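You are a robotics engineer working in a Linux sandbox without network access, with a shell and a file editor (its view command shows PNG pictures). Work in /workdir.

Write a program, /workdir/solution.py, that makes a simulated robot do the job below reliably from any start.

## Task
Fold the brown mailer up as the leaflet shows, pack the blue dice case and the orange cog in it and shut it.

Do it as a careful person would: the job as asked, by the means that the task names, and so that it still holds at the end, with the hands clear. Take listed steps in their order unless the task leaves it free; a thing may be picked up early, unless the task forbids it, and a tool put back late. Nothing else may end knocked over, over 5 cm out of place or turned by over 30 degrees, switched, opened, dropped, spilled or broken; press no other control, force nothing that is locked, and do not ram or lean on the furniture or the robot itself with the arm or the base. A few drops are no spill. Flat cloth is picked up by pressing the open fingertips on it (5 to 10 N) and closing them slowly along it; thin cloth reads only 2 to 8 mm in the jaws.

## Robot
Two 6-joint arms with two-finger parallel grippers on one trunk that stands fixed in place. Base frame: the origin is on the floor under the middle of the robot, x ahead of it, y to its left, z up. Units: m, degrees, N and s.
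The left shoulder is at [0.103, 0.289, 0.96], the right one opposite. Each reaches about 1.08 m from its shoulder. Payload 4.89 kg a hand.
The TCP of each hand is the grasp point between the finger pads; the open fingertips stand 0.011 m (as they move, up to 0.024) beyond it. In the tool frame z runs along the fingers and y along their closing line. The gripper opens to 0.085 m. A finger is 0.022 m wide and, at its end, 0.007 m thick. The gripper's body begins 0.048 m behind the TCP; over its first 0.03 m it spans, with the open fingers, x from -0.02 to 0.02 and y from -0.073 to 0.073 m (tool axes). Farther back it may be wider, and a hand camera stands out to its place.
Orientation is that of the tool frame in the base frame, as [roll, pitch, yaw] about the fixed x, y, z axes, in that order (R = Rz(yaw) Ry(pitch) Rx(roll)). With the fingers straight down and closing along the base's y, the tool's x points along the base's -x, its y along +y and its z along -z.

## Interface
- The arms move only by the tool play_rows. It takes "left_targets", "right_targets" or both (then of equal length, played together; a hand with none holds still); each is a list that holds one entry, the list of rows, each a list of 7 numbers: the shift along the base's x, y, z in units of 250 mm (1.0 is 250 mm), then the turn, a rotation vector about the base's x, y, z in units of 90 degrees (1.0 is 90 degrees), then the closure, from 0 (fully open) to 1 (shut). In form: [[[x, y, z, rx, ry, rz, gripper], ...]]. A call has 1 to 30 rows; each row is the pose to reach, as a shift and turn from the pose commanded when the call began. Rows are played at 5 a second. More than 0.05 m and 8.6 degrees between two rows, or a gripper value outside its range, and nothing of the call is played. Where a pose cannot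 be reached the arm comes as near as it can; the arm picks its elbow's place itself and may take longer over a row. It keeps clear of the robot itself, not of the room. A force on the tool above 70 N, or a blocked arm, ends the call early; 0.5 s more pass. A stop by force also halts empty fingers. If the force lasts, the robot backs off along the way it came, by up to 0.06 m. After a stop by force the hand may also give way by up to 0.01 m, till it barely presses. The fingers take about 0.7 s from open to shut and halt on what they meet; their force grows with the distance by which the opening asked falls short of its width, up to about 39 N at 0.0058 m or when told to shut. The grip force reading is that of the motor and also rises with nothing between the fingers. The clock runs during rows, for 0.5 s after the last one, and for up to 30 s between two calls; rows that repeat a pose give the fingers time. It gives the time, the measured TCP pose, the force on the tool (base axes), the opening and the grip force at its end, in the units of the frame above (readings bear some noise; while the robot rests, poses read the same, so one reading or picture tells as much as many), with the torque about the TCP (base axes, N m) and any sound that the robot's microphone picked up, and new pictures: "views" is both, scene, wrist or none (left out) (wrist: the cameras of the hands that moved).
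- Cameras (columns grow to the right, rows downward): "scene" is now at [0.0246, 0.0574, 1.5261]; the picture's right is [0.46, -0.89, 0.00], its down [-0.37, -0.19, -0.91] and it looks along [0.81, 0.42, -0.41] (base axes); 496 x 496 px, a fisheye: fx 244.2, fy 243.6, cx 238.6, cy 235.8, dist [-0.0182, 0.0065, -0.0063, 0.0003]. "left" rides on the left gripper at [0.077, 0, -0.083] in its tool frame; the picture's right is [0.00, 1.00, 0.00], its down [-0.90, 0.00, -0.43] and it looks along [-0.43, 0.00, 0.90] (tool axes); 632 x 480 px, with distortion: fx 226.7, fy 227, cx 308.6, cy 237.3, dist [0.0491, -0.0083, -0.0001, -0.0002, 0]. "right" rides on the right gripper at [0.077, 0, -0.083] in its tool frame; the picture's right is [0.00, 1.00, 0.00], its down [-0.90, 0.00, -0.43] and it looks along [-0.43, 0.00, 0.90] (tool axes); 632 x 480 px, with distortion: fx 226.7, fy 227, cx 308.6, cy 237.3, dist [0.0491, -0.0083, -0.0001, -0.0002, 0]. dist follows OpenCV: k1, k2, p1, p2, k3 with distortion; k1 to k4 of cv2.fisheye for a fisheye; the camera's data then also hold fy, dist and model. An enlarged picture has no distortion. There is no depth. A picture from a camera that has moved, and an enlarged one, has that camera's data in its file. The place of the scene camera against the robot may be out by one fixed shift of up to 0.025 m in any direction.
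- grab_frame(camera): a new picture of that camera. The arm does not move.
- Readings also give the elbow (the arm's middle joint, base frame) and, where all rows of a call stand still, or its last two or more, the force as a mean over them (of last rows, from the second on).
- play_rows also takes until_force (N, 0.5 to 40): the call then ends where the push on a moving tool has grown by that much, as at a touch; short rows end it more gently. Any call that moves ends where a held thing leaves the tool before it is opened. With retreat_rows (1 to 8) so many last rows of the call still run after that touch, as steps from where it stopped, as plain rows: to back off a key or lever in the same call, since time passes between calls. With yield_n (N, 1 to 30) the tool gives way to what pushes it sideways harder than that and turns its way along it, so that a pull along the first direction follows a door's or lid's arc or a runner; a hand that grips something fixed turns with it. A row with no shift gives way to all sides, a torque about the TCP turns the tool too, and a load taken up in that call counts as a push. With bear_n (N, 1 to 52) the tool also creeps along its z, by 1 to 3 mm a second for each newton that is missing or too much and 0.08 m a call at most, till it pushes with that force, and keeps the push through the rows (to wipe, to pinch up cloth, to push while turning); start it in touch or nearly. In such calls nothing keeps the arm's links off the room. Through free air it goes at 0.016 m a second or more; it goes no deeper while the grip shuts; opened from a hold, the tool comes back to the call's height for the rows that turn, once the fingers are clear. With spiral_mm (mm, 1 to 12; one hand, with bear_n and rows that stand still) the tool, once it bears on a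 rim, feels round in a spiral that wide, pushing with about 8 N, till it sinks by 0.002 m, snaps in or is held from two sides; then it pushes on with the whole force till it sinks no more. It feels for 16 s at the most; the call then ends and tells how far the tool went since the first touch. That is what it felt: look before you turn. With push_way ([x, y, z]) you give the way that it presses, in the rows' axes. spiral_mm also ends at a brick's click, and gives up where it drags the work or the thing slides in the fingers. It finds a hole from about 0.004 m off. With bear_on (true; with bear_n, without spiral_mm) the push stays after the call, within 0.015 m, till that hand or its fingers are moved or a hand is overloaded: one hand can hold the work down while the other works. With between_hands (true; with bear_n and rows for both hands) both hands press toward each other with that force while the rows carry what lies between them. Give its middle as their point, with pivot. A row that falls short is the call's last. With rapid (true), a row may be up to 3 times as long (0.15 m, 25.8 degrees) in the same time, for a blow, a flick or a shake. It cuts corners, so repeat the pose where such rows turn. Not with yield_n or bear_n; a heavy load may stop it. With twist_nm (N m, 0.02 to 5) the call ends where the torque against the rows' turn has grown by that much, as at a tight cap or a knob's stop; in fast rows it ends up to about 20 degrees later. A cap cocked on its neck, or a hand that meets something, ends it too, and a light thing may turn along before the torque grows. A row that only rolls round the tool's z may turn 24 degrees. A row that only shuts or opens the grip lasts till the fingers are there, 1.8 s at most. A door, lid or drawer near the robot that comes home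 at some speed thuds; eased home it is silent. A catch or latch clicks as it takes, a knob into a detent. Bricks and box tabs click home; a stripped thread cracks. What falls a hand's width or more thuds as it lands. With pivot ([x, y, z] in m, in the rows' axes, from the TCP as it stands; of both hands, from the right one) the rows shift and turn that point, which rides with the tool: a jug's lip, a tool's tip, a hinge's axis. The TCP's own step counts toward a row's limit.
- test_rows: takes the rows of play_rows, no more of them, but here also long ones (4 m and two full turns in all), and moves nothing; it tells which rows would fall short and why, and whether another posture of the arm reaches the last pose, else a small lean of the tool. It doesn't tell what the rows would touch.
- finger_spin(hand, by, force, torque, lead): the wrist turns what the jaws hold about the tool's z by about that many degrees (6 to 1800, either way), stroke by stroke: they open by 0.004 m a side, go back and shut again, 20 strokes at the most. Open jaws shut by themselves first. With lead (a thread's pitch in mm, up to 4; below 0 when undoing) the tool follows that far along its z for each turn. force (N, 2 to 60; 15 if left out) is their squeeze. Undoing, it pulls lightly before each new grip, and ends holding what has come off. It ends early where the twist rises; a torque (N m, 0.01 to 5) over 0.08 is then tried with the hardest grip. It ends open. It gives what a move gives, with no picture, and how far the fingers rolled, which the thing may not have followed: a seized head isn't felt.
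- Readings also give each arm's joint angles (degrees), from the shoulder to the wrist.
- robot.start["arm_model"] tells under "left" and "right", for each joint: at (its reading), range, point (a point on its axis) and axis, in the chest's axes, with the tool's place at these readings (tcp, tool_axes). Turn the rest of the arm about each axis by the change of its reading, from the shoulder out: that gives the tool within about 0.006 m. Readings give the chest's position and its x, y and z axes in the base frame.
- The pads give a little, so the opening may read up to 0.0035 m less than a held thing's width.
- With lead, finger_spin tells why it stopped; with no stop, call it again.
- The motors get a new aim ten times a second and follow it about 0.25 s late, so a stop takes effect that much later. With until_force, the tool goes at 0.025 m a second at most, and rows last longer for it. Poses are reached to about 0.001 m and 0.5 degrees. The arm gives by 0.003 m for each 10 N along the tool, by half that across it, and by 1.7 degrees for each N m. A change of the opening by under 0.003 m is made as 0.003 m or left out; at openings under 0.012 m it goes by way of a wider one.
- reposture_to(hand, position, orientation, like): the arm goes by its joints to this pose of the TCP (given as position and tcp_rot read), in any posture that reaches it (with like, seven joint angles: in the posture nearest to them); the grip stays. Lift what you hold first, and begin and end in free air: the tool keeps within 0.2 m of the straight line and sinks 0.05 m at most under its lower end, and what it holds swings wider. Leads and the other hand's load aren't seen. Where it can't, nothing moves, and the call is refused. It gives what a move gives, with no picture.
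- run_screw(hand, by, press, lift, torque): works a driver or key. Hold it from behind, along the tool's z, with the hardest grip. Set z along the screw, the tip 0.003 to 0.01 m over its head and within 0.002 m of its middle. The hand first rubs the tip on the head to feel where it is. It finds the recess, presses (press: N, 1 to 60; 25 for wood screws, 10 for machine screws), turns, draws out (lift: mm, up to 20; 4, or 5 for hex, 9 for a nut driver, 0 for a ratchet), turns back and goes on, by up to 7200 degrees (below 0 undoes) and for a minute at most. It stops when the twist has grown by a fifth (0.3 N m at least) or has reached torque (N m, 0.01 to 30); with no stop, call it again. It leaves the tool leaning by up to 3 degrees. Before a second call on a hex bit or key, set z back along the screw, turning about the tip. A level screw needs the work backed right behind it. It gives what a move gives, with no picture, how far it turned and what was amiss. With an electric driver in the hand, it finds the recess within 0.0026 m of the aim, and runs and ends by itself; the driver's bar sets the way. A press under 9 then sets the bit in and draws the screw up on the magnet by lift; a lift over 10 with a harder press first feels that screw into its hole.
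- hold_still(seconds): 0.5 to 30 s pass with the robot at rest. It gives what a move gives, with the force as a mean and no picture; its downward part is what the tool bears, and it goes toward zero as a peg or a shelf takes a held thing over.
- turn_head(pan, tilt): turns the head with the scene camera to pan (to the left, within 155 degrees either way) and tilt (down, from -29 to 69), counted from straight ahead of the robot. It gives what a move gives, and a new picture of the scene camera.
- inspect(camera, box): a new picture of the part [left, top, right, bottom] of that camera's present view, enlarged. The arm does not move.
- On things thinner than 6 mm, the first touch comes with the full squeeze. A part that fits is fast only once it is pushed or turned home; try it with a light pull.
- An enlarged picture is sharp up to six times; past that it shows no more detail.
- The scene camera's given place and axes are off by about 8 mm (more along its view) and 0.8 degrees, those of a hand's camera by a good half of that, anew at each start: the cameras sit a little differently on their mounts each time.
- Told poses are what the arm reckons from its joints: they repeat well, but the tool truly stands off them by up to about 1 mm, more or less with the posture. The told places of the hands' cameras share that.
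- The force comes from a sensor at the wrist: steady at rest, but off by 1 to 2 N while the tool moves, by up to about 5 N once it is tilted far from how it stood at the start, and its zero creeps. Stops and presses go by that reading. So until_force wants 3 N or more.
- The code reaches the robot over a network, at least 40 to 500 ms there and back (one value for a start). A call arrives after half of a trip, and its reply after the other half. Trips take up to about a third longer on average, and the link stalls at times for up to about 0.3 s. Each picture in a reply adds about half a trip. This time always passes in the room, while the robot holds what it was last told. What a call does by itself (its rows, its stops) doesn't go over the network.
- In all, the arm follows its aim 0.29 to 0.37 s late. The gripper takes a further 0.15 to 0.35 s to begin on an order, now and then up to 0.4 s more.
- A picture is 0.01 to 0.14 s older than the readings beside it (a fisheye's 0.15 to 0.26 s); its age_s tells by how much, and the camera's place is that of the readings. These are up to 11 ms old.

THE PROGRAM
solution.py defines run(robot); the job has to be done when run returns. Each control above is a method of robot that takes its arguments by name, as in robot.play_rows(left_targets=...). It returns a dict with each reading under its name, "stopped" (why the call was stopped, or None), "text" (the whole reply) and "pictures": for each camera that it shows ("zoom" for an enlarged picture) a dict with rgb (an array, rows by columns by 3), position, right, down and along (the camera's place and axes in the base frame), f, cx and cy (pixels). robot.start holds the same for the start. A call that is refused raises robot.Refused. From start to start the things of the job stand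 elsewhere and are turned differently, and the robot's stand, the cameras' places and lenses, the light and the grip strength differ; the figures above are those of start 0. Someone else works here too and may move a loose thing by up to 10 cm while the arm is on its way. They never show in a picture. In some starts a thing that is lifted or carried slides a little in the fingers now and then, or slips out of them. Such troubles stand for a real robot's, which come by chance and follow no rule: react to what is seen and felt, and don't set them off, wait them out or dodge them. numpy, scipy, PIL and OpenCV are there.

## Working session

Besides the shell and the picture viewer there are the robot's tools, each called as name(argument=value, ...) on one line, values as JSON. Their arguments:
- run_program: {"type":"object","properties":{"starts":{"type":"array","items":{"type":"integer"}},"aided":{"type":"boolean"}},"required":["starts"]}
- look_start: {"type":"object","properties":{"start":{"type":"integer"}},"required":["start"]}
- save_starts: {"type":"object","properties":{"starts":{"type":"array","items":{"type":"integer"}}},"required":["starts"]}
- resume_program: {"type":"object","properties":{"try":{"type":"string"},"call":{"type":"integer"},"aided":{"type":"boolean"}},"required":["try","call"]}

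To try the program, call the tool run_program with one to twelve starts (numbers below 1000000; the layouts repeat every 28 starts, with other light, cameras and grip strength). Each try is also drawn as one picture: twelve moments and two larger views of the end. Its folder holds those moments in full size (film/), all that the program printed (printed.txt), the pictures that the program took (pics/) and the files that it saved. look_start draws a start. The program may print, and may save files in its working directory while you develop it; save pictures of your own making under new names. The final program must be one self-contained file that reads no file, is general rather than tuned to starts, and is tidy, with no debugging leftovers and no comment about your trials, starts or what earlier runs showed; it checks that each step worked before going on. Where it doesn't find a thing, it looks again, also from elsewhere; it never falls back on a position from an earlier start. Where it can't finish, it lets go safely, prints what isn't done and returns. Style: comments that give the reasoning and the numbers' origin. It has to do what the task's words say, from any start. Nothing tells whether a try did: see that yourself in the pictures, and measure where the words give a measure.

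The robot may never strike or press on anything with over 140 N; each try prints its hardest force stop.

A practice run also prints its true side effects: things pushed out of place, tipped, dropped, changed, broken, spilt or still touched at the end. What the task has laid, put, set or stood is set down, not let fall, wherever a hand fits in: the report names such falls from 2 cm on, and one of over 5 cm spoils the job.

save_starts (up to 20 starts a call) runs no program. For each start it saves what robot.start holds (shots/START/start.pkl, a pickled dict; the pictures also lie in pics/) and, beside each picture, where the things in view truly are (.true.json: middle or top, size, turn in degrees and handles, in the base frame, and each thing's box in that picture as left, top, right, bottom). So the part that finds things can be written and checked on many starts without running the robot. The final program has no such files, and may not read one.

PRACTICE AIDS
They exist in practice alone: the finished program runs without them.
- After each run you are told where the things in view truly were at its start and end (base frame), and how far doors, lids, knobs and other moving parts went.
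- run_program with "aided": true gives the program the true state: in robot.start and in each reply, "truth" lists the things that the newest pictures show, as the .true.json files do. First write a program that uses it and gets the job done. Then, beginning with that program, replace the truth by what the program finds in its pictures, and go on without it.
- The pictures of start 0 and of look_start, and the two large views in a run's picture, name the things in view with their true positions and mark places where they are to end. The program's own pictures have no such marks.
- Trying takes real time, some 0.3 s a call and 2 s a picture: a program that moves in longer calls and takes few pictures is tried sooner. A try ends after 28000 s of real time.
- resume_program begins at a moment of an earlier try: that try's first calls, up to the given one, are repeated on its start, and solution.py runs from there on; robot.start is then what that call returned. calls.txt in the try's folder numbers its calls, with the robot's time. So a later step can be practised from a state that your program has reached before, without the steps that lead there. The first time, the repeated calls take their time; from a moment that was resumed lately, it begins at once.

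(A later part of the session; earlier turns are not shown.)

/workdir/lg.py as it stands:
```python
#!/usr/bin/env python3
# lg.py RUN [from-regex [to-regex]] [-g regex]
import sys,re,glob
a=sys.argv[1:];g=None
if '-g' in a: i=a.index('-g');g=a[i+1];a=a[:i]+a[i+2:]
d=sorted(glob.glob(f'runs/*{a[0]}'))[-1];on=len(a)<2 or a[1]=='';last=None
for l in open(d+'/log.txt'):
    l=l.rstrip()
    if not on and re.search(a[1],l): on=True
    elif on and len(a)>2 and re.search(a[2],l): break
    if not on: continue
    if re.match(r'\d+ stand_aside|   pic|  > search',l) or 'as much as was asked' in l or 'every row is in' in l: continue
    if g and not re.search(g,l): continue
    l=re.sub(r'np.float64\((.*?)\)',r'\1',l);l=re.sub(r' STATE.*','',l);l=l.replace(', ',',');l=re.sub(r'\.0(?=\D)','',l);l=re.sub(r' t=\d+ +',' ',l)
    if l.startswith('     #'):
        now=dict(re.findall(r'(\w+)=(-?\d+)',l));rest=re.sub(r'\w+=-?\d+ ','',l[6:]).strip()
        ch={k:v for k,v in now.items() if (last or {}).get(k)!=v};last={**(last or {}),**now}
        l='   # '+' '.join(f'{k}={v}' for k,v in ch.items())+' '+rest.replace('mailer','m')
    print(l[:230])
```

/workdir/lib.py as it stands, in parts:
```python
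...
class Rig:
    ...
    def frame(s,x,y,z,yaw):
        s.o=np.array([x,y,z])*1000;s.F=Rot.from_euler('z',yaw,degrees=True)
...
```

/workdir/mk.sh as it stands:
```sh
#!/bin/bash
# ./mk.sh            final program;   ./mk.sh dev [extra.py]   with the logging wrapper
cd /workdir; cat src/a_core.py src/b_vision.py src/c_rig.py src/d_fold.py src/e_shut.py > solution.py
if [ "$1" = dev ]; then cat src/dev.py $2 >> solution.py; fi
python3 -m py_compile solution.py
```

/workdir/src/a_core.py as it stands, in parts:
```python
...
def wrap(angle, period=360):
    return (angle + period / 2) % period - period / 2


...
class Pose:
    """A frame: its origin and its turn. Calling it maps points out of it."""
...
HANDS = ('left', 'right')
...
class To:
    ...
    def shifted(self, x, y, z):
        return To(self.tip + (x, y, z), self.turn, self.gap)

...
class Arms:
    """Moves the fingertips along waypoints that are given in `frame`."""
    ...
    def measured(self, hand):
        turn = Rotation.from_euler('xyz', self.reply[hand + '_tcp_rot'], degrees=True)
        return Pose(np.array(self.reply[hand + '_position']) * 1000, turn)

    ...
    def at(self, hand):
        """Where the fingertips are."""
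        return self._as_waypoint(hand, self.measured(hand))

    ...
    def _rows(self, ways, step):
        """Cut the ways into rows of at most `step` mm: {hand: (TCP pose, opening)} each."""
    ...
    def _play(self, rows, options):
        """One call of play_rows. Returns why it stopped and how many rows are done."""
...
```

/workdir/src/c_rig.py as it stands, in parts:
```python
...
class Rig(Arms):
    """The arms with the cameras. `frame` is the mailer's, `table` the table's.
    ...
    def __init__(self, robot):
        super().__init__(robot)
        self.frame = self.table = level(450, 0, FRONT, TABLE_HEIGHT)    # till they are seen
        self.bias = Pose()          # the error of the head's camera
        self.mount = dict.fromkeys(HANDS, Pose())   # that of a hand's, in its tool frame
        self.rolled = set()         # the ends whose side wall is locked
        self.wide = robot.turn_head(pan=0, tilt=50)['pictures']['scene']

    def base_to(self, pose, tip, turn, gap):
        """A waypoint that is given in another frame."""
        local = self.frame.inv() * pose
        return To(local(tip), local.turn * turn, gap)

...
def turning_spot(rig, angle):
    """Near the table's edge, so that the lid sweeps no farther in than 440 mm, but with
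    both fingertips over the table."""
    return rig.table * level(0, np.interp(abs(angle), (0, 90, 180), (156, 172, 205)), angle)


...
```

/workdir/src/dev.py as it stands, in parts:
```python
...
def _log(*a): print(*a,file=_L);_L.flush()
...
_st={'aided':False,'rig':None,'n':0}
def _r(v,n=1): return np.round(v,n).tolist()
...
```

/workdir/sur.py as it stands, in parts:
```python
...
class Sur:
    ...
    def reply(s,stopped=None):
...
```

run_program(starts=[1,2,3,4,6,7,8,9,10,11], aided=true)

```text
start 1: the program ran to its end; ended at 717 s after 410 calls; force stops 0; side effects: none; picture: runs/037_start1/film.png
truly, at the start (base frame, m): brown mailer middle [0.577, 0.014, 0.741], turned 133.0 degrees; blue dice case middle [0.752, -0.289, 0.749], turned 148.0 degrees; brown mailer inside top [0.574, 0.012, 0.743], turned 133.0 degrees; orange cog middle [0.555, 0.327, 0.748], turned 54.0 degrees; brown mailer left lid wing middle [0.524, -0.178, 0.741], turned to 0.0 degrees (shut 90.0, open 0.0); brown mailer left back ear middle [0.592, -0.126, 0.741], turned to 0.0 degrees (shut 90.0, open 0.0); brown mailer lid middle [0.453, -0.101, 0.741], turned to -0.0 degrees (shut 90.0, open 0.0); brown mailer back wall middle [0.514, -0.044, 0.741], turned to -0.0 degrees (shut 90.0, open 0.0); brown mailer tuck flap middle [0.394, -0.155, 0.741], turned to -0.0 degrees (shut 90.0, open 0.0); brown mailer left outer wall middle [0.662, -0.077, 0.741], turned to -0.0 degrees (shut 90.0, open 0.0); brown mailer left wall top middle [0.685, -0.103, 0.741], turned to 0.0 degrees (shut 90.0, open 0.0); brown mailer left inner wall middle [0.709, -0.128, 0.741], turned to 0.0 degrees (shut 90.0, open 0.0); brown mailer right front ear middle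 [0.561, 0.155, 0.741], turned to -0.0 degrees (shut 90.0, open 0.0); brown mailer right lid wing middle [0.381, -0.024, 0.741], turned to 0.0 degrees (shut 90.0, open 0.0); brown mailer right back ear middle [0.438, 0.041, 0.741], turned to 0.0 degrees (shut 90.0, open 0.0); brown mailer left front ear middle [0.716, -0.012, 0.741], turned to -0.0 degrees (shut 90.0, open 0.0)
truly, at the end (base frame, m): brown mailer middle [0.479, 0.003, 0.741], turned -90.0 degrees; blue dice case middle [0.485, -0.048, 0.752], turned -176.0 degrees; brown mailer inside top [0.483, 0.003, 0.743], turned -90.0 degrees; orange cog middle [0.476, 0.019, 0.751], turned 56.0 degrees; brown mailer right wall top middle [0.479, -0.087, 0.804], turned to 90.9 degrees (shut 90.0, open 0.0); brown mailer left wall top middle [0.479, 0.093, 0.805], turned to 86.3 degrees (shut 90.0, open 0.0)
truly, parts that move: brown mailer left lid wing turns from 90 (shut) to 0 (open) degrees: 0 at the start, 0 to 158.4 on the way, 89.8 at the end; brown mailer left back ear turns from 90 (shut) to 0 (open) degrees: 0 at the start, -76.9 to 162.2 on the way, 89.5 at the end; brown mailer lid turns from 90 (shut) to 0 (open) degrees: -0 at the start, -2.1 to 91.4 on the way, 91.4 at the end; brown mailer back wall turns from 90 (shut) to 0 (open) degrees: -0 at the start, -0.3 to 162.1 on the way, 91.1 at the end; brown mailer tuck flap turns from 90 (shut) to 0 (open) degrees: -0 at the start, -0 to 111.7 on the way, 88.2 at the end; brown mailer left outer wall turns from 90 (shut) to 0 (open) degrees: -0 at the start, -0 to 90.4 on the way, 89.6 at the end; brown mailer left wall top turns from 90 (shut) to 0 (open) degrees: 0 at the start, -0.5 to 96 on the way, 86.3 at the end; brown mailer left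 inner wall turns from 90 (shut) to 0 (open) degrees: 0 at the start, 0 to 99.9 on the way, 93.1 at the end
The mailer is folded, packed and shut.

start 2: the program ran to its end; ended at 664 s after 383 calls; force stops 0; side effects: none; picture: runs/037_start2/film.png
truly, at the start (base frame, m): brown mailer middle [0.762, 0.048, 0.741], turned -66.0 degrees; blue dice case middle [0.656, -0.337, 0.749], turned 164.0 degrees; brown mailer inside top [0.765, 0.05, 0.743], turned -66.0 degrees; orange cog middle [0.821, 0.31, 0.748], turned 134.0 degrees; brown mailer left inner wall middle [0.684, 0.226, 0.741], turned to 0.0 degrees (shut 90.0, open 0.0); brown mailer left wall top middle [0.698, 0.195, 0.741], turned to 0.0 degrees (shut 90.0, open 0.0); brown mailer left front ear middle [0.639, 0.119, 0.741], turned to -0.0 degrees (shut 90.0, open 0.0); brown mailer left outer wall middle [0.711, 0.163, 0.741], turned to -0.0 degrees (shut 90.0, open 0.0); brown mailer right front ear middle [0.73, -0.09, 0.741], turned to -0.0 degrees (shut 90.0, open 0.0); brown mailer left back ear middle [0.793, 0.186, 0.741], turned to 0.0 degrees (shut 90.0, open 0.0); brown mailer right inner wall middle [0.839, -0.13, 0.741], turned to 0.0 degrees (shut 90.0, open 0.0); brown mailer right wall top middle [0.826, -0.098, 0.741], turned to 0.0 degrees (shut 90.0, open 0.0); brown mailer front wall middle [0.683, 0.014, 0.741], turned to 0.0 degrees (shut 90.0, open 0.0); brown mailer right outer wall middle [0.812, -0.066, 0.741], turned to -0.0 degrees (shut 90.0, open 0.0); brown mailer left lid wing middle [0.875, 0.213, 0.741], turned to 0.0 degrees (shut 90.0, open 0.0); brown mailer back wall middle [0.84, 0.083, 0.741], turned to -0.0 degrees (shut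 90.0, open 0.0)
truly, at the end (base frame, m): brown mailer middle [0.623, 0.005, 0.741], turned -89.0 degrees; blue dice case middle [0.635, -0.045, 0.752], turned -174.0 degrees; brown mailer inside top [0.627, 0.005, 0.743], turned -89.0 degrees; orange cog middle [0.62, 0.02, 0.751], turned 135.0 degrees
truly, parts that move: brown mailer left inner wall turns from 90 (shut) to 0 (open) degrees: 0 at the start, 0 to 100 on the way, 85.6 at the end; brown mailer left wall top turns from 90 (shut) to 0 (open) degrees: 0 at the start, -0.5 to 98.4 on the way, 93.7 at the end; brown mailer left front ear turns from 90 (shut) to 0 (open) degrees: -0 at the start, -74.4 to 162.6 on the way, 89.5 at the end; brown mailer left outer wall turns from 90 (shut) to 0 (open) degrees: -0 at the start, -0 to 90.4 on the way, 89.6 at the end; brown mailer right front ear turns from 90 (shut) to 0 (open) degrees: -0 at the start, -74.4 to 163.8 on the way, 89.5 at the end; brown mailer left back ear turns from 90 (shut) to 0 (open) degrees: 0 at the start, -78 to 163.9 on the way, 89.5 at the end; brown mailer right inner wall turns from 90 (shut) to 0 (open) degrees: 0 at the start, 0 to 100 on the way, 93.2 at the end; brown mailer right wall top turns from 90 (shut) to 0 (open) degrees: 0 at the start, 0 to 99.2 on the way, 86.1 at the end
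The mailer is folded, packed and shut.

start 3: the program ran to its end; ended at 696 s after 381 calls; force stops 0; side effects: none; picture: runs/037_start3/film.png
truly, at the start (base frame, m): brown mailer middle [0.655, 0.06, 0.741], turned -91.0 degrees; blue dice case middle [0.777, -0.14, 0.749], turned -140.0 degrees; brown mailer inside top [0.659, 0.06, 0.743], turned -91.0 degrees; orange cog middle [0.719, 0.383, 0.748], turned -38.0 degrees; brown mailer left inner wall middle [0.658, 0.254, 0.741], turned to 0.0 degrees (shut 90.0, open 0.0); brown mailer left wall top middle [0.657, 0.22, 0.741], turned to 0.0 degrees (shut 90.0, open 0.0); brown mailer left outer wall middle [0.657, 0.185, 0.741], turned to -0.0 degrees (shut 90.0, open 0.0); brown mailer left back ear middle [0.741, 0.173, 0.741], turned to 0.0 degrees (shut 90.0, open 0.0); brown mailer left lid wing middle [0.826, 0.163, 0.741], turned to 0.0 degrees (shut 90.0, open 0.0); brown mailer left front ear middle [0.572, 0.175, 0.741], turned to -0.0 degrees (shut 90.0, open 0.0); brown mailer right inner wall middle [0.651, -0.134, 0.741], turned to 0.0 degrees (shut 90.0, open 0.0); brown mailer right wall top middle [0.652, -0.099, 0.741], turned to 0.0 degrees (shut 90.0, open 0.0); brown mailer right outer wall middle [0.653, -0.065, 0.741], turned to -0.0 degrees (shut 90.0, open 0.0); brown mailer right front ear middle [0.569, -0.052, 0.741], turned to -0.0 degrees (shut 90.0, open 0.0); brown mailer right back ear middle [0.737, -0.055, 0.741], turned to 0.0 degrees (shut 90.0, open 0.0); brown mailer back wall middle [0.74, 0.059, 0.741], turned to -0.0 degrees (shut 90.0, open 0.0)
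truly, at the end (base frame, m): brown mailer middle [0.579, 0.005, 0.741], turned -90.0 degrees; blue dice case middle [0.579, -0.045, 0.752], turned -178.0 degrees; brown mailer inside top [0.583, 0.005, 0.743], turned -90.0 degrees; orange cog middle [0.581, 0.021, 0.751], turned -38.0 degrees
truly, parts that move: brown mailer left inner wall turns from 90 (shut) to 0 (open) degrees: 0 at the start, 0 to 100.3 on the way, 88.4 at the end; brown mailer left wall top turns from 90 (shut) to 0 (open) degrees: 0 at the start, -0.5 to 96.2 on the way, 90.9 at the end; brown mailer left outer wall turns from 90 (shut) to 0 (open) degrees: -0 at the start, -0 to 90.4 on the way, 89.6 at the end; brown mailer left back ear turns from 90 (shut) to 0 (open) degrees: 0 at the start, -76.5 to 166.7 on the way, 89.5 at the end; brown mailer left lid wing turns from 90 (shut) to 0 (open) degrees: 0 at the start, 0 to 160.6 on the way, 91.8 at the end; brown mailer left front ear turns from 90 (shut) to 0 (open) degrees: -0 at the start, -74.8 to 159.2 on the way, 89.5 at the end; brown mailer right inner wall turns from 90 (shut) to 0 (open) degrees: 0 at the start, 0 to 99.9 on the way, 91.2 at the end; brown mailer right wall top turns from 90 (shut) to 0 (open) degrees: 0 at the start, 0 to 98.3 on the way, 88.2 at the end
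The mailer is folded, packed and shut.

start 4: the program ran to its end; ended at 715 s after 393 calls; force stops 0; side effects: none; picture: runs/037_start4/film.png
truly, at the start (base frame, m): brown mailer middle [0.725, 0.109, 0.741], turned -133.0 degrees; blue dice case middle [0.862, -0.203, 0.749], turned -153.0 degrees; brown mailer inside top [0.728, 0.106, 0.743], turned -133.0 degrees; orange cog middle [0.654, 0.321, 0.748], turned -144.0 degrees; brown mailer right inner wall middle [0.593, -0.034, 0.741], turned to 0.0 degrees (shut 90.0, open 0.0); brown mailer right wall top middle [0.617, -0.008, 0.741], turned to 0.0 degrees (shut 90.0, open 0.0); brown mailer right back ear middle [0.71, -0.032, 0.741], turned to 0.0 degrees (shut 90.0, open 0.0); brown mailer right lid wing middle [0.778, -0.084, 0.741], turned to 0.0 degrees (shut 90.0, open 0.0); brown mailer right outer wall middle [0.64, 0.017, 0.741], turned to -0.0 degrees (shut 90.0, open 0.0); brown mailer left front ear middle [0.741, 0.249, 0.741], turned to -0.0 degrees (shut 90.0, open 0.0); brown mailer front wall middle [0.663, 0.167, 0.741], turned to 0.0 degrees (shut 90.0, open 0.0); brown mailer right front ear middle [0.586, 0.083, 0.741], turned to -0.0 degrees (shut 90.0, open 0.0); brown mailer left outer wall middle [0.81, 0.2, 0.741], turned to -0.0 degrees (shut 90.0, open 0.0); brown mailer left wall top middle [0.834, 0.226, 0.741], turned to 0.0 degrees (shut 90.0, open 0.0); brown mailer back wall middle [0.788, 0.051, 0.741], turned to -0.0 degrees (shut 90.0, open 0.0); brown mailer lid middle [0.849, -0.006, 0.741], turned to -0.0 degrees (shut 90.0, open 0.0)
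truly, at the end (base frame, m): brown mailer middle [0.627, 0.003, 0.741], turned -90.0 degrees; blue dice case middle [0.633, -0.047, 0.752], turned -176.0 degrees; brown mailer inside top [0.631, 0.003, 0.743], turned -90.0 degrees; orange cog middle [0.625, 0.018, 0.751], turned -143.0 degrees
truly, parts that move: brown mailer right inner wall turns from 90 (shut) to 0 (open) degrees: 0 at the start, 0 to 99.5 on the way, 90.8 at the end; brown mailer right wall top turns from 90 (shut) to 0 (open) degrees: 0 at the start, 0 to 99.1 on the way, 88.6 at the end; brown mailer right back ear turns from 90 (shut) to 0 (open) degrees: 0 at the start, -77.7 to 164.8 on the way, 89.5 at the end; brown mailer right lid wing turns from 90 (shut) to 0 (open) degrees: 0 at the start, 0 to 160.1 on the way, 92.6 at the end; brown mailer right outer wall turns from 90 (shut) to 0 (open) degrees: -0 at the start, -0 to 90.5 on the way, 89.6 at the end; brown mailer left front ear turns from 90 (shut) to 0 (open) degrees: -0 at the start, -74.4 to 162 on the way, 89.5 at the end; brown mailer front wall turns from 90 (shut) to 0 (open) degrees: 0 at the start, -2.9 to 161.6 on the way, 89.3 at the end; brown mailer right front ear turns from 90 (shut) to 0 (open) degrees: -0 at the start, -74.4 to 165.3 on the way, 89.5 at the end
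The mailer is folded, packed and shut.

start 6: the program ran to its end; ended at 719 s after 405 calls; force stops 0; side effects: none; picture: runs/037_start6/film.png
truly, at the start (base frame, m): brown mailer middle [0.734, 0.109, 0.741], turned 150.0 degrees; blue dice case middle [0.646, -0.351, 0.749], turned -5.0 degrees; brown mailer inside top [0.732, 0.106, 0.743], turned 150.0 degrees; orange cog middle [0.588, 0.334, 0.748], turned -167.0 degrees; brown mailer tuck flap middle [0.607, -0.106, 0.741], turned to -0.0 degrees (shut 90.0, open 0.0); brown mailer right front ear middle [0.679, 0.239, 0.741], turned to -0.0 degrees (shut 90.0, open 0.0); brown mailer lid middle [0.648, -0.037, 0.741], turned to -0.0 degrees (shut 90.0, open 0.0); brown mailer left lid wing middle [0.739, -0.09, 0.741], turned to 0.0 degrees (shut 90.0, open 0.0); brown mailer right inner wall middle [0.567, 0.208, 0.741], turned to 0.0 degrees (shut 90.0, open 0.0); brown mailer right wall top middle [0.596, 0.19, 0.741], turned to 0.0 degrees (shut 90.0, open 0.0); brown mailer right lid wing middle [0.557, 0.016, 0.741], turned to 0.0 degrees (shut 90.0, open 0.0); brown mailer right outer wall middle [0.626, 0.173, 0.741], turned to -0.0 degrees (shut 90.0, open 0.0); brown mailer back wall middle [0.69, 0.035, 0.741], turned to -0.0 degrees (shut 90.0, open 0.0); brown mailer left back ear middle [0.789, -0.021, 0.741], turned to 0.0 degrees (shut 90.0, open 0.0); brown mailer front wall middle [0.777, 0.183, 0.741], turned to 0.0 degrees (shut 90.0, open 0.0); brown mailer right back ear middle [0.593, 0.094, 0.741], turned to 0.0 degrees (shut 90.0, open 0.0)
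truly, at the end (base frame, m): brown mailer middle [0.577, 0.006, 0.741], turned -90.0 degrees; blue dice case middle [0.583, -0.044, 0.752], turned 4.0 degrees; brown mailer inside top [0.581, 0.006, 0.743], turned -90.0 degrees; orange cog middle [0.579, 0.021, 0.751], turned -168.0 degrees
truly, parts that move: brown mailer tuck flap turns from 90 (shut) to 0 (open) degrees: -0 at the start, -0 to 107.9 on the way, 88.1 at the end; brown mailer right front ear turns from 90 (shut) to 0 (open) degrees: -0 at the start, -74.9 to 169.2 on the way, 89.5 at the end; brown mailer lid turns from 90 (shut) to 0 (open) degrees: -0 at the start, -2.1 to 91.4 on the way, 91.4 at the end; brown mailer left lid wing turns from 90 (shut) to 0 (open) degrees: 0 at the start, 0 to 160.6 on the way, 91.5 at the end; brown mailer right inner wall turns from 90 (shut) to 0 (open) degrees: 0 at the start, 0 to 99.4 on the way, 91.5 at the end; brown mailer right wall top turns from 90 (shut) to 0 (open) degrees: 0 at the start, 0 to 99 on the way, 87.8 at the end; brown mailer right lid wing turns from 90 (shut) to 0 (open) degrees: 0 at the start, 0 to 160 on the way, 92.2 at the end; brown mailer right outer wall turns from 90 (shut) to 0 (open) degrees: -0 at the start, -0 to 90.5 on the way, 89.6 at the end
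The mailer is folded, packed and shut.

start 7: the program ran to its end; ended at 678 s after 400 calls; force stops 0; side effects: none; picture: runs/037_start7/film.png
truly, at the start (base frame, m): brown mailer middle [0.659, -0.002, 0.741], turned 109.0 degrees; blue dice case middle [0.62, -0.31, 0.749], turned 22.0 degrees; brown mailer inside top [0.655, -0.003, 0.743], turned 109.0 degrees; orange cog middle [0.66, 0.316, 0.748], turned -74.0 degrees; brown mailer right inner wall middle [0.596, 0.182, 0.741], turned to 0.0 degrees (shut 90.0, open 0.0); brown mailer left lid wing middle [0.532, -0.157, 0.741], turned to 0.0 degrees (shut 90.0, open 0.0); brown mailer left back ear middle [0.616, -0.137, 0.741], turned to 0.0 degrees (shut 90.0, open 0.0); brown mailer right wall top middle [0.607, 0.149, 0.741], turned to 0.0 degrees (shut 90.0, open 0.0); brown mailer right outer wall middle [0.618, 0.116, 0.741], turned to -0.0 degrees (shut 90.0, open 0.0); brown mailer right front ear middle [0.702, 0.133, 0.741], turned to -0.0 degrees (shut 90.0, open 0.0); brown mailer left wall top middle [0.711, -0.153, 0.741], turned to 0.0 degrees (shut 90.0, open 0.0); brown mailer left outer wall middle [0.699, -0.12, 0.741], turned to -0.0 degrees (shut 90.0, open 0.0); brown mailer left inner wall middle [0.722, -0.186, 0.741], turned to 0.0 degrees (shut 90.0, open 0.0); brown mailer lid middle [0.499, -0.057, 0.741], turned to -0.0 degrees (shut 90.0, open 0.0); brown mailer back wall middle [0.578, -0.03, 0.741], turned to -0.0 degrees (shut 90.0, open 0.0); brown mailer right back ear middle [0.542, 0.078, 0.741], turned to 0.0 degrees (shut 90.0, open 0.0)
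truly, at the end (base frame, m): brown mailer middle [0.526, 0.006, 0.741], turned -90.0 degrees; blue dice case middle [0.533, -0.045, 0.752], turned 4.0 degrees; brown mailer inside top [0.53, 0.006, 0.743], turned -90.0 degrees; orange cog middle [0.526, 0.02, 0.751], turned -73.0 degrees; brown mailer left wall top middle [0.526, 0.096, 0.804], turned to 93.4 degrees (shut 90.0, open 0.0)
truly, parts that move: brown mailer right inner wall turns from 90 (shut) to 0 (open) degrees: 0 at the start, 0 to 99.4 on the way, 91.8 at the end; brown mailer left lid wing turns from 90 (shut) to 0 (open) degrees: 0 at the start, 0 to 161.3 on the way, 92.1 at the end; brown mailer left back ear turns from 90 (shut) to 0 (open) degrees: 0 at the start, -78.2 to 164.3 on the way, 89.5 at the end; brown mailer right wall top turns from 90 (shut) to 0 (open) degrees: 0 at the start, 0 to 99.2 on the way, 87.5 at the end; brown mailer right outer wall turns from 90 (shut) to 0 (open) degrees: -0 at the start, -0 to 90.4 on the way, 89.6 at the end; brown mailer right front ear turns from 90 (shut) to 0 (open) degrees: -0 at the start, -75.1 to 162.8 on the way, 89.5 at the end; brown mailer left wall top turns from 90 (shut) to 0 (open) degrees: 0 at the start, -0.5 to 98.8 on the way, 93.4 at the end; brown mailer left outer wall turns from 90 (shut) to 0 (open) degrees: -0 at the start, -0 to 90.4 on the way, 89.6 at the end
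The mailer is folded, packed and shut.

start 8: the program ran to its end; ended at 100 s after 66 calls; force stops 1, the hardest at 70 N; side effects: none; picture: runs/037_start8/film.png
truly, at the start (base frame, m): brown mailer middle [0.636, -0.125, 0.741], turned -43.0 degrees; blue dice case middle [0.671, -0.386, 0.749], turned 44.0 degrees; brown mailer inside top [0.638, -0.123, 0.743], turned -43.0 degrees; orange cog middle [0.555, 0.118, 0.748], turned 120.0 degrees; brown mailer right front ear middle [0.661, -0.265, 0.741], turned to -0.0 degrees (shut 90.0, open 0.0); brown mailer right inner wall middle [0.777, -0.258, 0.741], turned to 0.0 degrees (shut 90.0, open 0.0); brown mailer left back ear middle [0.61, 0.014, 0.741], turned to 0.0 degrees (shut 90.0, open 0.0); brown mailer left inner wall middle [0.494, 0.007, 0.741], turned to 0.0 degrees (shut 90.0, open 0.0); brown mailer right wall top middle [0.752, -0.235, 0.741], turned to 0.0 degrees (shut 90.0, open 0.0); brown mailer left wall top middle [0.519, -0.016, 0.741], turned to 0.0 degrees (shut 90.0, open 0.0); brown mailer left outer wall middle [0.544, -0.04, 0.741], turned to -0.0 degrees (shut 90.0, open 0.0); brown mailer right outer wall middle [0.727, -0.211, 0.741], turned to -0.0 degrees (shut 90.0, open 0.0); brown mailer left lid wing middle [0.675, 0.07, 0.741], turned to 0.0 degrees (shut 90.0, open 0.0); brown mailer front wall middle [0.577, -0.188, 0.741], turned to 0.0 degrees (shut 90.0, open 0.0); brown mailer left front ear middle [0.495, -0.109, 0.741], turned to -0.0 degrees (shut 90.0, open 0.0); brown mailer back wall middle [0.694, -0.063, 0.741], turned to -0.0 degrees (shut 90.0, open 0.0)
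truly, at the end (base frame, m): brown mailer middle [0.522, 0.007, 0.742], turned -62.0 degrees; blue dice case middle [0.592, -0.444, 0.749], turned 0.0 degrees; brown mailer inside top [0.525, 0.009, 0.743], turned -62.0 degrees; orange cog middle [0.59, 0.446, 0.748], turned 120.0 degrees; brown mailer left inner wall middle [0.43, 0.178, 0.742], turned to 0.2 degrees (shut 90.0, open 0.0); brown mailer left wall top middle [0.446, 0.148, 0.742], turned to 0.2 degrees (shut 90.0, open 0.0)
truly, parts that move: brown mailer right front ear turns from 90 (shut) to 0 (open) degrees: -0 at the start, -0 to 0.4 on the way, 0.3 at the end; brown mailer right inner wall turns from 90 (shut) to 0 (open) degrees: 0 at the start, 0 to 1.2 on the way, 1.2 at the end; brown mailer left back ear turns from 90 (shut) to 0 (open) degrees: 0 at the start, 0 to 0.6 on the way, 0.6 at the end; brown mailer left inner wall turns from 90 (shut) to 0 (open) degrees: 0 at the start, 0 to 0.2 on the way, 0.2 at the end; brown mailer right wall top turns from 90 (shut) to 0 (open) degrees: 0 at the start, 0 to 1.2 on the way, 1.2 at the end; brown mailer left wall top turns from 90 (shut) to 0 (open) degrees: 0 at the start, 0 to 0.2 on the way, 0.2 at the end; brown mailer left outer wall turns from 90 (shut) to 0 (open) degrees: -0 at the start, -0 to 0.3 on the way, 0.3 at the end; brown mailer right outer wall turns from 90 (shut) to 0 (open) degrees: -0 at the start, -0 to 0.3 on the way, 0.2 at the end
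Stopped, because a move was stopped: stopped in row 20 (left hand): the force on the tool passed its limit at 70 N (the readings are from after the stop); the commanded pose is now the measured one. Not done: folding the mailer, packing it, shutting it.

start 9: the program ran to its end; ended at 731 s after 382 calls; force stops 0; side effects: none; picture: runs/037_start9/film.png
truly, at the start (base frame, m): brown mailer middle [0.639, -0.051, 0.741], turned -43.0 degrees; blue dice case middle [0.605, -0.276, 0.749], turned 72.0 degrees; brown mailer inside top [0.641, -0.048, 0.743], turned -43.0 degrees; orange cog middle [0.556, 0.278, 0.748], turned -46.0 degrees; brown mailer left inner wall middle [0.496, 0.081, 0.741], turned to 0.0 degrees (shut 90.0, open 0.0); brown mailer left wall top middle [0.521, 0.058, 0.741], turned to 0.0 degrees (shut 90.0, open 0.0); brown mailer left back ear middle [0.612, 0.088, 0.741], turned to 0.0 degrees (shut 90.0, open 0.0); brown mailer left lid wing middle [0.676, 0.145, 0.741], turned to 0.0 degrees (shut 90.0, open 0.0); brown mailer left outer wall middle [0.547, 0.034, 0.741], turned to -0.0 degrees (shut 90.0, open 0.0); brown mailer front wall middle [0.581, -0.113, 0.741], turned to 0.0 degrees (shut 90.0, open 0.0); brown mailer left front ear middle [0.498, -0.036, 0.741], turned to -0.0 degrees (shut 90.0, open 0.0); brown mailer right front ear middle [0.665, -0.19, 0.741], turned to -0.0 degrees (shut 90.0, open 0.0); brown mailer back wall middle [0.697, 0.012, 0.741], turned to -0.0 degrees (shut 90.0, open 0.0); brown mailer lid middle [0.754, 0.074, 0.741], turned to -0.0 degrees (shut 90.0, open 0.0); brown mailer tuck flap middle [0.808, 0.133, 0.741], turned to -0.0 degrees (shut 90.0,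 open 0.0); brown mailer right outer wall middle [0.73, -0.136, 0.741], turned to -0.0 degrees (shut 90.0, open 0.0)
truly, at the end (base frame, m): brown mailer middle [0.528, 0.008, 0.741], turned -90.0 degrees; blue dice case middle [0.537, -0.043, 0.752], turned 4.0 degrees; brown mailer inside top [0.532, 0.008, 0.743], turned -90.0 degrees; orange cog middle [0.524, 0.022, 0.751], turned -46.0 degrees; brown mailer left wall top middle [0.527, 0.099, 0.804], turned to 93.2 degrees (shut 90.0, open 0.0)
truly, parts that move: brown mailer left inner wall turns from 90 (shut) to 0 (open) degrees: 0 at the start, 0 to 100 on the way, 86.1 at the end; brown mailer left wall top turns from 90 (shut) to 0 (open) degrees: 0 at the start, -0.5 to 94 on the way, 93.2 at the end; brown mailer left back ear turns from 90 (shut) to 0 (open) degrees: 0 at the start, -76 to 166.5 on the way, 89.5 at the end; brown mailer left lid wing turns from 90 (shut) to 0 (open) degrees: 0 at the start, 0 to 162 on the way, 93 at the end; brown mailer left outer wall turns from 90 (shut) to 0 (open) degrees: -0 at the start, -0 to 90.4 on the way, 89.6 at the end; brown mailer front wall turns from 90 (shut) to 0 (open) degrees: 0 at the start, -2.9 to 161.8 on the way, 89.3 at the end; brown mailer left front ear turns from 90 (shut) to 0 (open) degrees: -0 at the start, -75.1 to 160.1 on the way, 89.5 at the end; brown mailer right front ear turns from 90 (shut) to 0 (open) degrees: -0 at the start, -75.1 to 159 on the way, 89.5 at the end
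The mailer is folded, packed and shut.

start 10: the program ran to its end; ended at 706 s after 399 calls; force stops 0; side effects: none; picture: runs/037_start10/film.png
truly, at the start (base frame, m): brown mailer middle [0.747, 0.004, 0.741], turned 30.0 degrees; blue dice case middle [0.924, -0.231, 0.749], turned -162.0 degrees; brown mailer inside top [0.745, 0.007, 0.743], turned 30.0 degrees; orange cog middle [0.866, 0.292, 0.748], turned 150.0 degrees; brown mailer left front ear middle [0.69, -0.126, 0.741], turned to -0.0 degrees (shut 90.0, open 0.0); brown mailer tuck flap middle [0.623, 0.221, 0.741], turned to -0.0 degrees (shut 90.0, open 0.0); brown mailer left lid wing middle [0.571, 0.099, 0.741], turned to 0.0 degrees (shut 90.0, open 0.0); brown mailer lid middle [0.663, 0.151, 0.741], turned to -0.0 degrees (shut 90.0, open 0.0); brown mailer left inner wall middle [0.578, -0.093, 0.741], turned to 0.0 degrees (shut 90.0, open 0.0); brown mailer left wall top middle [0.608, -0.076, 0.741], turned to -0.0 degrees (shut 90.0, open 0.0); brown mailer left back ear middle [0.606, 0.02, 0.741], turned to 0.0 degrees (shut 90.0, open 0.0); brown mailer left outer wall middle [0.638, -0.058, 0.741], turned to -0.0 degrees (shut 90.0, open 0.0); brown mailer front wall middle [0.789, -0.07, 0.741], turned to 0.0 degrees (shut 90.0, open 0.0); brown mailer back wall middle [0.704, 0.078, 0.741], turned to -0.0 degrees (shut 90.0, open 0.0); brown mailer right lid wing middle [0.754, 0.203, 0.741], turned to 0.0 degrees (shut 90.0, open 0.0); brown mailer right back ear middle [0.804, 0.133, 0.741], turned to 0.0 degrees (shut 90.0, open 0.0)
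truly, at the end (base frame, m): brown mailer middle [0.677, 0.006, 0.741], turned -89.0 degrees; blue dice case middle [0.682, -0.045, 0.752], turned -176.0 degrees; brown mailer inside top [0.681, 0.006, 0.743], turned -89.0 degrees; orange cog middle [0.676, 0.021, 0.751], turned 152.0 degrees
truly, parts that move: brown mailer left front ear turns from 90 (shut) to 0 (open) degrees: -0 at the start, -73.9 to 161.8 on the way, 89.5 at the end; brown mailer tuck flap turns from 90 (shut) to 0 (open) degrees: -0 at the start, -0 to 111.9 on the way, 88.2 at the end; brown mailer left lid wing turns from 90 (shut) to 0 (open) degrees: 0 at the start, 0 to 160.5 on the way, 91.4 at the end; brown mailer lid turns from 90 (shut) to 0 (open) degrees: -0 at the start, -2.1 to 91.4 on the way, 91.4 at the end; brown mailer left inner wall turns from 90 (shut) to 0 (open) degrees: 0 at the start, 0 to 100 on the way, 94.2 at the end; brown mailer left wall top turns from 90 (shut) to 0 (open) degrees: -0 at the start, -0.5 to 98.7 on the way, 85.1 at the end; brown mailer left back ear turns from 90 (shut) to 0 (open) degrees: 0 at the start, -77.6 to 162.7 on the way, 89.5 at the end; brown mailer left outer wall turns from 90 (shut) to 0 (open) degrees: -0 at the start, -0 to 90.4 on the way, 89.6 at the end
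The mailer is folded, packed and shut.

start 11: the program ran to its end; ended at 718 s after 367 calls; force stops 0; side effects: none; picture: runs/037_start11/film.png
truly, at the start (base frame, m): brown mailer middle [0.64, -0.056, 0.741], turned -10.0 degrees; blue dice case middle [0.593, -0.494, 0.749], turned -147.0 degrees; brown mailer inside top [0.64, -0.052, 0.743], turned -10.0 degrees; orange cog middle [0.808, 0.212, 0.748], turned 53.0 degrees; brown mailer left lid wing middle [0.566, 0.13, 0.741], turned to 0.0 degrees (shut 90.0, open 0.0); brown mailer lid middle [0.669, 0.111, 0.741], turned to -0.0 degrees (shut 90.0, open 0.0); brown mailer tuck flap middle [0.683, 0.19, 0.741], turned to -0.0 degrees (shut 90.0, open 0.0); brown mailer left back ear middle [0.542, 0.047, 0.741], turned to 0.0 degrees (shut 90.0, open 0.0); brown mailer back wall middle [0.655, 0.029, 0.741], turned to -0.0 degrees (shut 90.0, open 0.0); brown mailer right lid wing middle [0.773, 0.093, 0.741], turned to 0.0 degrees (shut 90.0, open 0.0); brown mailer left outer wall middle [0.517, -0.034, 0.741], turned to -0.0 degrees (shut 90.0, open 0.0); brown mailer right back ear middle [0.766, 0.008, 0.741], turned to 0.0 degrees (shut 90.0, open 0.0); brown mailer left wall top middle [0.482, -0.028, 0.741], turned to 0.0 degrees (shut 90.0, open 0.0); brown mailer left inner wall middle [0.448, -0.022, 0.741], turned to 0.0 degrees (shut 90.0, open 0.0); brown mailer right outer wall middle [0.763, -0.077, 0.741], turned to -0.0 degrees (shut 90.0, open 0.0); brown mailer left front ear middle [0.513, -0.119, 0.741], turned to -0.0 degrees (shut 90.0, open 0.0)
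truly, at the end (base frame, m): brown mailer middle [0.477, 0.005, 0.741], turned -90.0 degrees; blue dice case middle [0.481, -0.046, 0.752], turned -177.0 degrees; brown mailer inside top [0.481, 0.005, 0.743], turned -90.0 degrees; orange cog middle [0.478, 0.02, 0.751], turned 50.0 degrees; brown mailer left wall top middle [0.476, 0.096, 0.804], turned to 93.0 degrees (shut 90.0, open 0.0); brown mailer right wall top middle [0.477, -0.085, 0.805], turned to 89.2 degrees (shut 90.0, open 0.0)
truly, parts that move: brown mailer left lid wing turns from 90 (shut) to 0 (open) degrees: 0 at the start, 0 to 159.6 on the way, 91.3 at the end; brown mailer lid turns from 90 (shut) to 0 (open) degrees: -0 at the start, -2.3 to 91.4 on the way, 91.4 at the end; brown mailer tuck flap turns from 90 (shut) to 0 (open) degrees: -0 at the start, -0 to 112.8 on the way, 88.2 at the end; brown mailer left back ear turns from 90 (shut) to 0 (open) degrees: 0 at the start, -77.1 to 162 on the way, 89.5 at the end; brown mailer back wall turns from 90 (shut) to 0 (open) degrees: -0 at the start, -0.3 to 162.1 on the way, 91.1 at the end; brown mailer right lid wing turns from 90 (shut) to 0 (open) degrees: 0 at the start, 0 to 162 on the way, 93.3 at the end; brown mailer left outer wall turns from 90 (shut) to 0 (open) degrees: -0 at the start, -0.1 to 90.4 on the way, 89.6 at the end; brown mailer right back ear turns from 90 (shut) to 0 (open) degrees: 0 at the start, -77.1 to 164.8 on the way, 89.5 at the end
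The mailer is folded, packed and shut.
```

```bash
cd /workdir; mkdir -p old/src_037; cp src/* old/src_037/; ./lg.py 037_start8 '== square_up' | cut -c1-220; tail -8 runs/037_start8/calls.txt | cut -c1-300
```

```text
== square_up () after call 51
53 hover:906 | l [-158.9,79.2,60.7] F[-0.4,-0.3,-0.4] w0 | r [157.9,-79.7,59.7] F[-0.1,-0.9,0.1] w0.0
  > fit_mailer ([635.8,-125.8,740],-43)
  > locate moved ([0.3,-0.1,0],0)
   #  m[-0,1,1]/-0 case[185,-263,9]/43 cog[-423,387,8]/163
55 slide_blank:880 | l [-158.8,80.2,8.8] F[-0.1,-0.9,-0.5] w0 | r [158.9,-79,8.7] F[-0.1,-0.2,0.1] w0.0
56 slide_blank:883 touch | l [-158.6,79.5,-0.1] F[-0.4,-0.1,0.3] w0.0
57 slide_blank:883 touch | r [158.7,-79.2,-1.3] F[0.6,-0.3,0.9] w0.0
58 slide_blank:893 | l [-158.5,79.5,-0.1] F[-0.4,-0.6,1.7] w0 | r [158.7,-79.2,-1.3] F[0.4,-0.6,3.1] w0.0
59 slide_blank:893 | l [-147.3,79.6,-0.3] F[-1.8,0.2,1.8] w0 | r [147.5,-79.3,-1.3] F[1.5,0,2] w0.0
60 slide_blank:893 | l [-145.8,67.2,-0.3] F[-0.2,1.2,2.3] w0 | r [146.1,-67.6,-1.3] F[0.3,-2.3,3.9] w0.0
   ! ['stopped in row 20 (left hand): the force on the tool passed its limit at 70 N (the readings are from after the stop); the commanded pose is now the measured one']
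62 let_go:797 | l [-288.4,123,-0.1] F[-2.3,1.7,0.9] w12.3
63 let_go:798 | l [-287.5,122.4,59.6] F[-0.7,-0.1,-0.7] w12.1
64 let_go:797 | r [-50.2,-92.7,-0.9] F[0.4,-0.6,0.7] w12.1
65 let_go:798 | r [-50.4,-92.9,58.2] F[0.5,-0.1,0] w12.1
59 84.8 s play_rows
60 86.1 s play_rows
61 90.6 s play_rows
62 92.6 s play_rows
63 93.7 s play_rows
64 95.7 s play_rows
65 96.8 s play_rows
66 100.0 s play_rows
```

View /workdir/runs/037_start8/film.png

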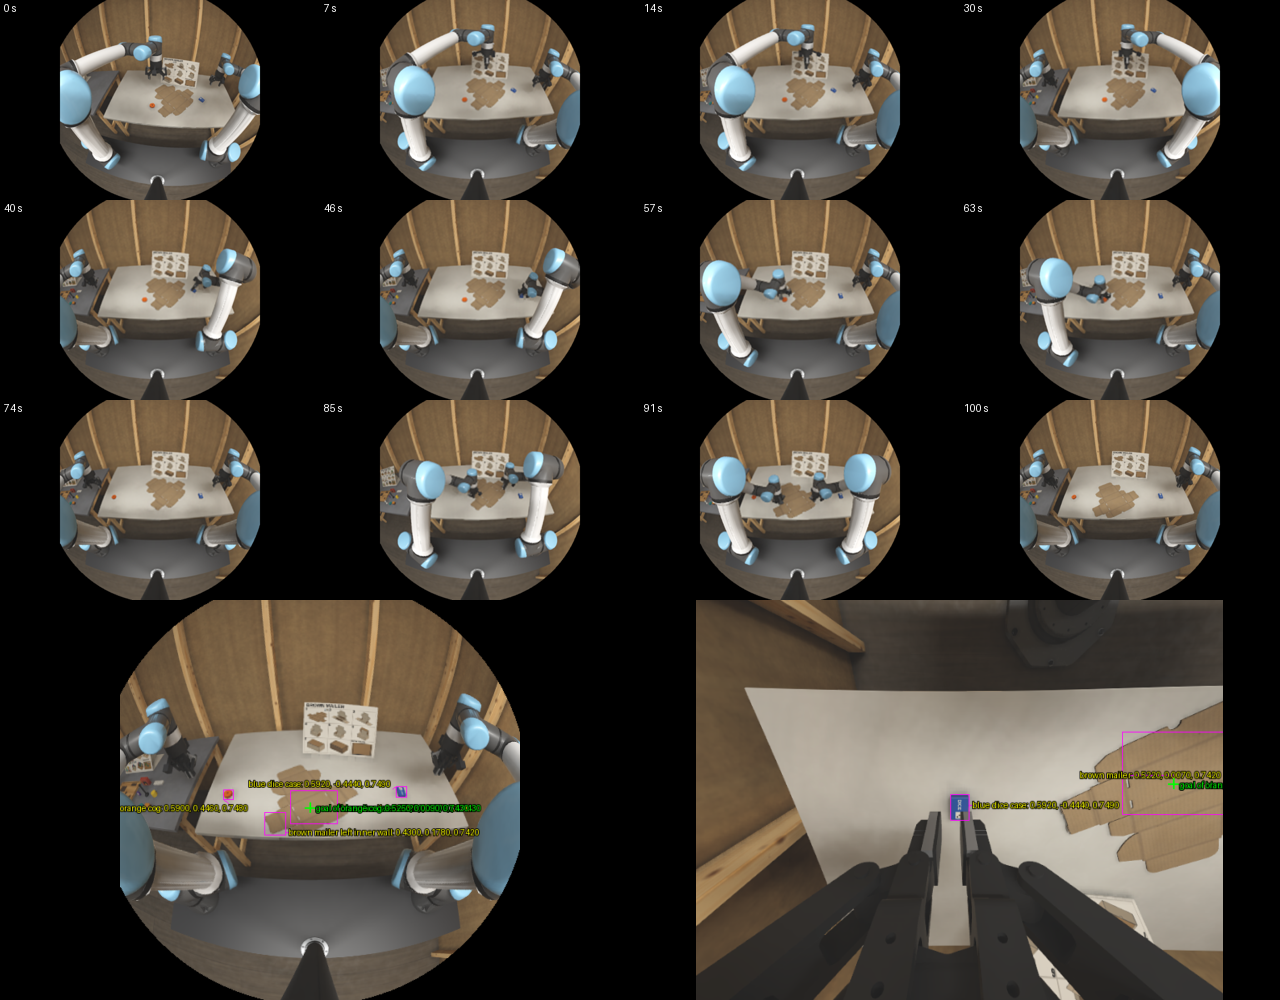

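```bash
cd /workdir; grep "== square_up" runs/037_start8/log.txt; grep "STATE" runs/037_start8/log.txt | tail -1 | cut -c1-50; sed -n 50,62p runs/037_start8/calls.txt; ls runs/037_start8 runs/037_start8/film; grep -n -B12 -A3 "passed its limit" runs/033_start8/log.txt | cut -c1-200
```

```text
== square_up () after call 51 STATE [[635.59, -125.54, 740.0, 0.0, 0.0, -0.750079], [361.14, 0.0, 740.0, 0.0, 0.0, -1.569436], [16.58, -19.74, -5.06, -0.017371, -0.002998, -0.001934], [-0.11, -1.86, 0.13, -0.013857, 0.008482, -0.000581], [11.02, -1.99, -4.3, 0.002505, 0.011033, 0.000631]]
== square_up () after call 51 STATE [[635.59, -125
50 74.5 s inspect
51 74.6 s inspect
52 74.7 s test_rows
53 78.4 s play_rows
54 78.4 s inspect
55 79.5 s play_rows
56 81.2 s play_rows
57 82.9 s play_rows
58 83.8 s play_rows
59 84.8 s play_rows
60 86.1 s play_rows
61 90.6 s play_rows
62 92.6 s play_rows
runs/037_start8:
calls.txt
film
film.png
log.txt
pics
printed.txt
solution.py

runs/037_start8/film:
00_0s.png
01_7s.png
02_14s.png
03_30s.png
04_40s.png
05_46s.png
06_57s.png
07_63s.png
08_74s.png
09_85s.png
10_91s.png
11_100s.png
195-  > slide_blank None
196-   pic 129 inspect scene
197-  > fit_mailer ([394.3, 4.2, 739.4], np.float64(-97.9))
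198-  > locate moved ([-8.1, -9.6, 0.0], np.float64(-7.0))
199-     #  mailer[-9.0, 6.0, 3.0]/1 case[418.0, 251.0, 10.0]/98 cog[-461.0, 117.0, 9.0]/-145
200-130 push_to_edge:913 t=163  | l [-154.2, -76.6, 61.7] F[0.1, -0.3, 0.3] w0.0 | r [154.4, 75.4, 60.0] F[0.3, -0.1, 0.3] w0.0
201-131 slide_blank:823 t=164  | l [-154.1, -75.9, 10.2] F[0.2, -0.7, -0.1] w0.0 | r [153.9, 75.9, 9.1] F[-0.6, -0.1, 0.7] w0.0
202-132 slide_blank:826 t=166  | l [-154.1, -76.2, -5.9] F[0.0, -0.8, 0.3] w0.0
203-   ! ["stopped in row 6 (right hand): the force on the tool changed by as much as was asked; the commanded pose now lies on the row's line, as far along as the tool got"]
204-133 slide_blank:826 t=168 touch | r [154.3, 75.7, -0.9] F[-0.2, 0.1, 1.5] w0.0
205-134 slide_blank:835 t=169  | l [-154.3, -76.2, 0.7] F[0.2, -0.9, -1.2] w0.0 | r [154.3, 75.7, -0.9] F[0.5, 0.1, 3.8] w0.0
206-135 slide_blank:836 t=170  | l [-145.9, -68.5, 1.1] F[-0.4, -1.0, -0.3] w0.0 | r [146.6, 67.3, -0.6] F[1.0, 1.8, 2.6] w0.0
207:   ! ['stops so far: 1, the hardest at 70 N', 'stopped in row 3 (right hand): the force on the tool passed its limit at 70 N (the readings are from after the stop); the commanded pose is now the m
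208-   ! ['stops so far: 1, the hardest at 70 N']
209-137 let_go:738 t=173  | l [-139.7, -70.4, 1.4] F[-0.0, -0.7, -0.3] w12.1
210-   ! ['stops so far: 1, the hardest at 70 N']
```

```bash
cd /workdir; cat > /tmp/x1.py <<'E'
def experiment(robot):
    rig=Rig.__new__(Rig);Arms.__init__(rig,robot);_st['rig']=rig
    state=[[635.8,-125.8,740,0,0,np.radians(-43)],[361.14,0.0,740.0,0.0,0.0,-1.569436]]
    rig.frame,rig.table=[Pose(v[:3],Rotation.from_rotvec(v[3:])) for v in state]
    for h in HANDS: rig.gap[h]=0
    grip={h:rig.at(h).shifted(0,0,-1) for h in HANDS}
    angle=wrap(rig.frame.yaw-rig.table.yaw);swing=-angle
    path=[turning_spot(rig, angle + swing * share) for share in np.linspace(0, 1, 2 + int(abs(swing) / 6))]
    rows=rig._rows({hand: [rig.base_to(pose, grip[hand].tip, grip[hand].turn, 0) for pose in path] for hand in HANDS},14)
    _log(len(rows))
    for i in range(0,len(rows),2):
        rig._play(rows[i:i+2],{})
        _log(i,*[f"| {_r(rig.measured(h).origin)} F{_r(rig.reply[h+'_contact_force'])} J{_r(rig.reply[h+'_joint angles'],0)}" for h in HANDS])
E
./mk.sh dev /tmp/x1.py
```

```text
(no output)
```

resume_program(try="037_start8", call=60)

```text
start 8: the program ran to its end; ended at 101 s after 14 calls; force stops 0; side effects: pm box right front ear is still touched; pm box left back ear is still touched; pm box left side is still touched; picture: runs/038_start8/film.png
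truly, at the start (base frame, m): brown mailer middle [0.636, -0.125, 0.741], turned -43.0 degrees; blue dice case middle [0.671, -0.386, 0.749], turned 44.0 degrees; brown mailer inside top [0.638, -0.123, 0.743], turned -43.0 degrees; orange cog middle [0.555, 0.118, 0.748], turned 120.0 degrees; brown mailer right front ear middle [0.661, -0.265, 0.741], turned to -0.0 degrees (shut 90.0, open 0.0); brown mailer right inner wall middle [0.777, -0.258, 0.741], turned to 0.0 degrees (shut 90.0, open 0.0); brown mailer left back ear middle [0.61, 0.014, 0.741], turned to 0.0 degrees (shut 90.0, open 0.0); brown mailer left inner wall middle [0.494, 0.007, 0.741], turned to 0.0 degrees (shut 90.0, open 0.0); brown mailer right wall top middle [0.752, -0.235, 0.741], turned to 0.0 degrees (shut 90.0, open 0.0); brown mailer left wall top middle [0.519, -0.016, 0.741], turned to 0.0 degrees (shut 90.0, open 0.0); brown mailer left outer wall middle [0.544, -0.04, 0.741], turned to -0.0 degrees (shut 90.0, open 0.0); brown mailer right outer wall middle [0.727, -0.211, 0.741], turned to -0.0 degrees (shut 90.0, open 0.0); brown mailer left lid wing middle [0.675, 0.07, 0.741], turned to 0.0 degrees (shut 90.0, open 0.0); brown mailer front wall middle [0.577, -0.188, 0.741], turned to 0.0 degrees (shut 90.0, open 0.0); brown mailer left front ear middle [0.495, -0.109, 0.741], turned to -0.0 degrees (shut 90.0, open 0.0); brown mailer back wall middle [0.694, -0.063, 0.741], turned to -0.0 degrees (shut 90.0, open 0.0)
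truly, at the end (base frame, m): brown mailer middle [0.518, 0.001, 0.742], turned -90.0 degrees; blue dice case middle [0.592, -0.444, 0.749], turned 0.0 degrees; brown mailer inside top [0.522, 0.001, 0.743], turned -90.0 degrees; orange cog middle [0.59, 0.446, 0.748], turned 120.0 degrees; brown mailer right front ear middle [0.434, -0.113, 0.742], turned to 0.0 degrees (shut 90.0, open 0.0); brown mailer left back ear middle [0.602, 0.115, 0.742], turned to -0.0 degrees (shut 90.0, open 0.0); brown mailer left wall top middle [0.517, 0.16, 0.742], turned to 0.0 degrees (shut 90.0, open 0.0); brown mailer right wall top middle [0.518, -0.159, 0.742], turned to 0.0 degrees (shut 90.0, open 0.0); brown mailer left outer wall middle [0.517, 0.126, 0.742], turned to -0.0 degrees (shut 90.0, open 0.0); brown mailer right outer wall middle [0.518, -0.124, 0.742], turned to 0.0 degrees (shut 90.0, open 0.0); brown mailer left inner wall middle [0.517, 0.195, 0.742], turned to 0.0 degrees (shut 90.0, open 0.0); brown mailer right inner wall middle [0.518, -0.194, 0.742], turned to 0.0 degrees (shut 90.0, open 0.0); brown mailer left lid wing middle [0.687, 0.106, 0.742], turned to 0.0 degrees (shut 90.0, open 0.0); brown mailer front wall middle [0.433, 0.0, 0.742], turned to -0.0 degrees (shut 90.0, open 0.0); brown mailer back wall middle [0.603, 0.001, 0.742], turned to -0.0 degrees (shut 90.0, open 0.0); brown mailer left front ear middle [0.433, 0.114, 0.742], turned to 0.0 degrees (shut 90.0, open 0.0)
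truly, parts that move: brown mailer right front ear turns from 90 (shut) to 0 (open) degrees: -0 at the start, -0 to -0 on the way, 0 at the end; brown mailer right inner wall turns from 90 (shut) to 0 (open) degrees: 0 at the start, 0 to 0 on the way, 0 at the end; brown mailer left back ear turns from 90 (shut) to 0 (open) degrees: 0 at the start, 0 to 0.1 on the way, -0 at the end; brown mailer left inner wall turns from 90 (shut) to 0 (open) degrees: 0 at the start, 0 to 0 on the way, 0 at the end; brown mailer right wall top turns from 90 (shut) to 0 (open) degrees: 0 at the start, 0 to 0 on the way, 0 at the end; brown mailer left wall top turns from 90 (shut) to 0 (open) degrees: 0 at the start, 0 to 0 on the way, 0 at the end; brown mailer left outer wall turns from 90 (shut) to 0 (open) degrees: -0 at the start, -0 to -0 on the way, -0 at the end; brown mailer right outer wall turns from 90 (shut) to 0 (open) degrees: -0 at the start, -0 to -0 on the way, 0 at the end
```

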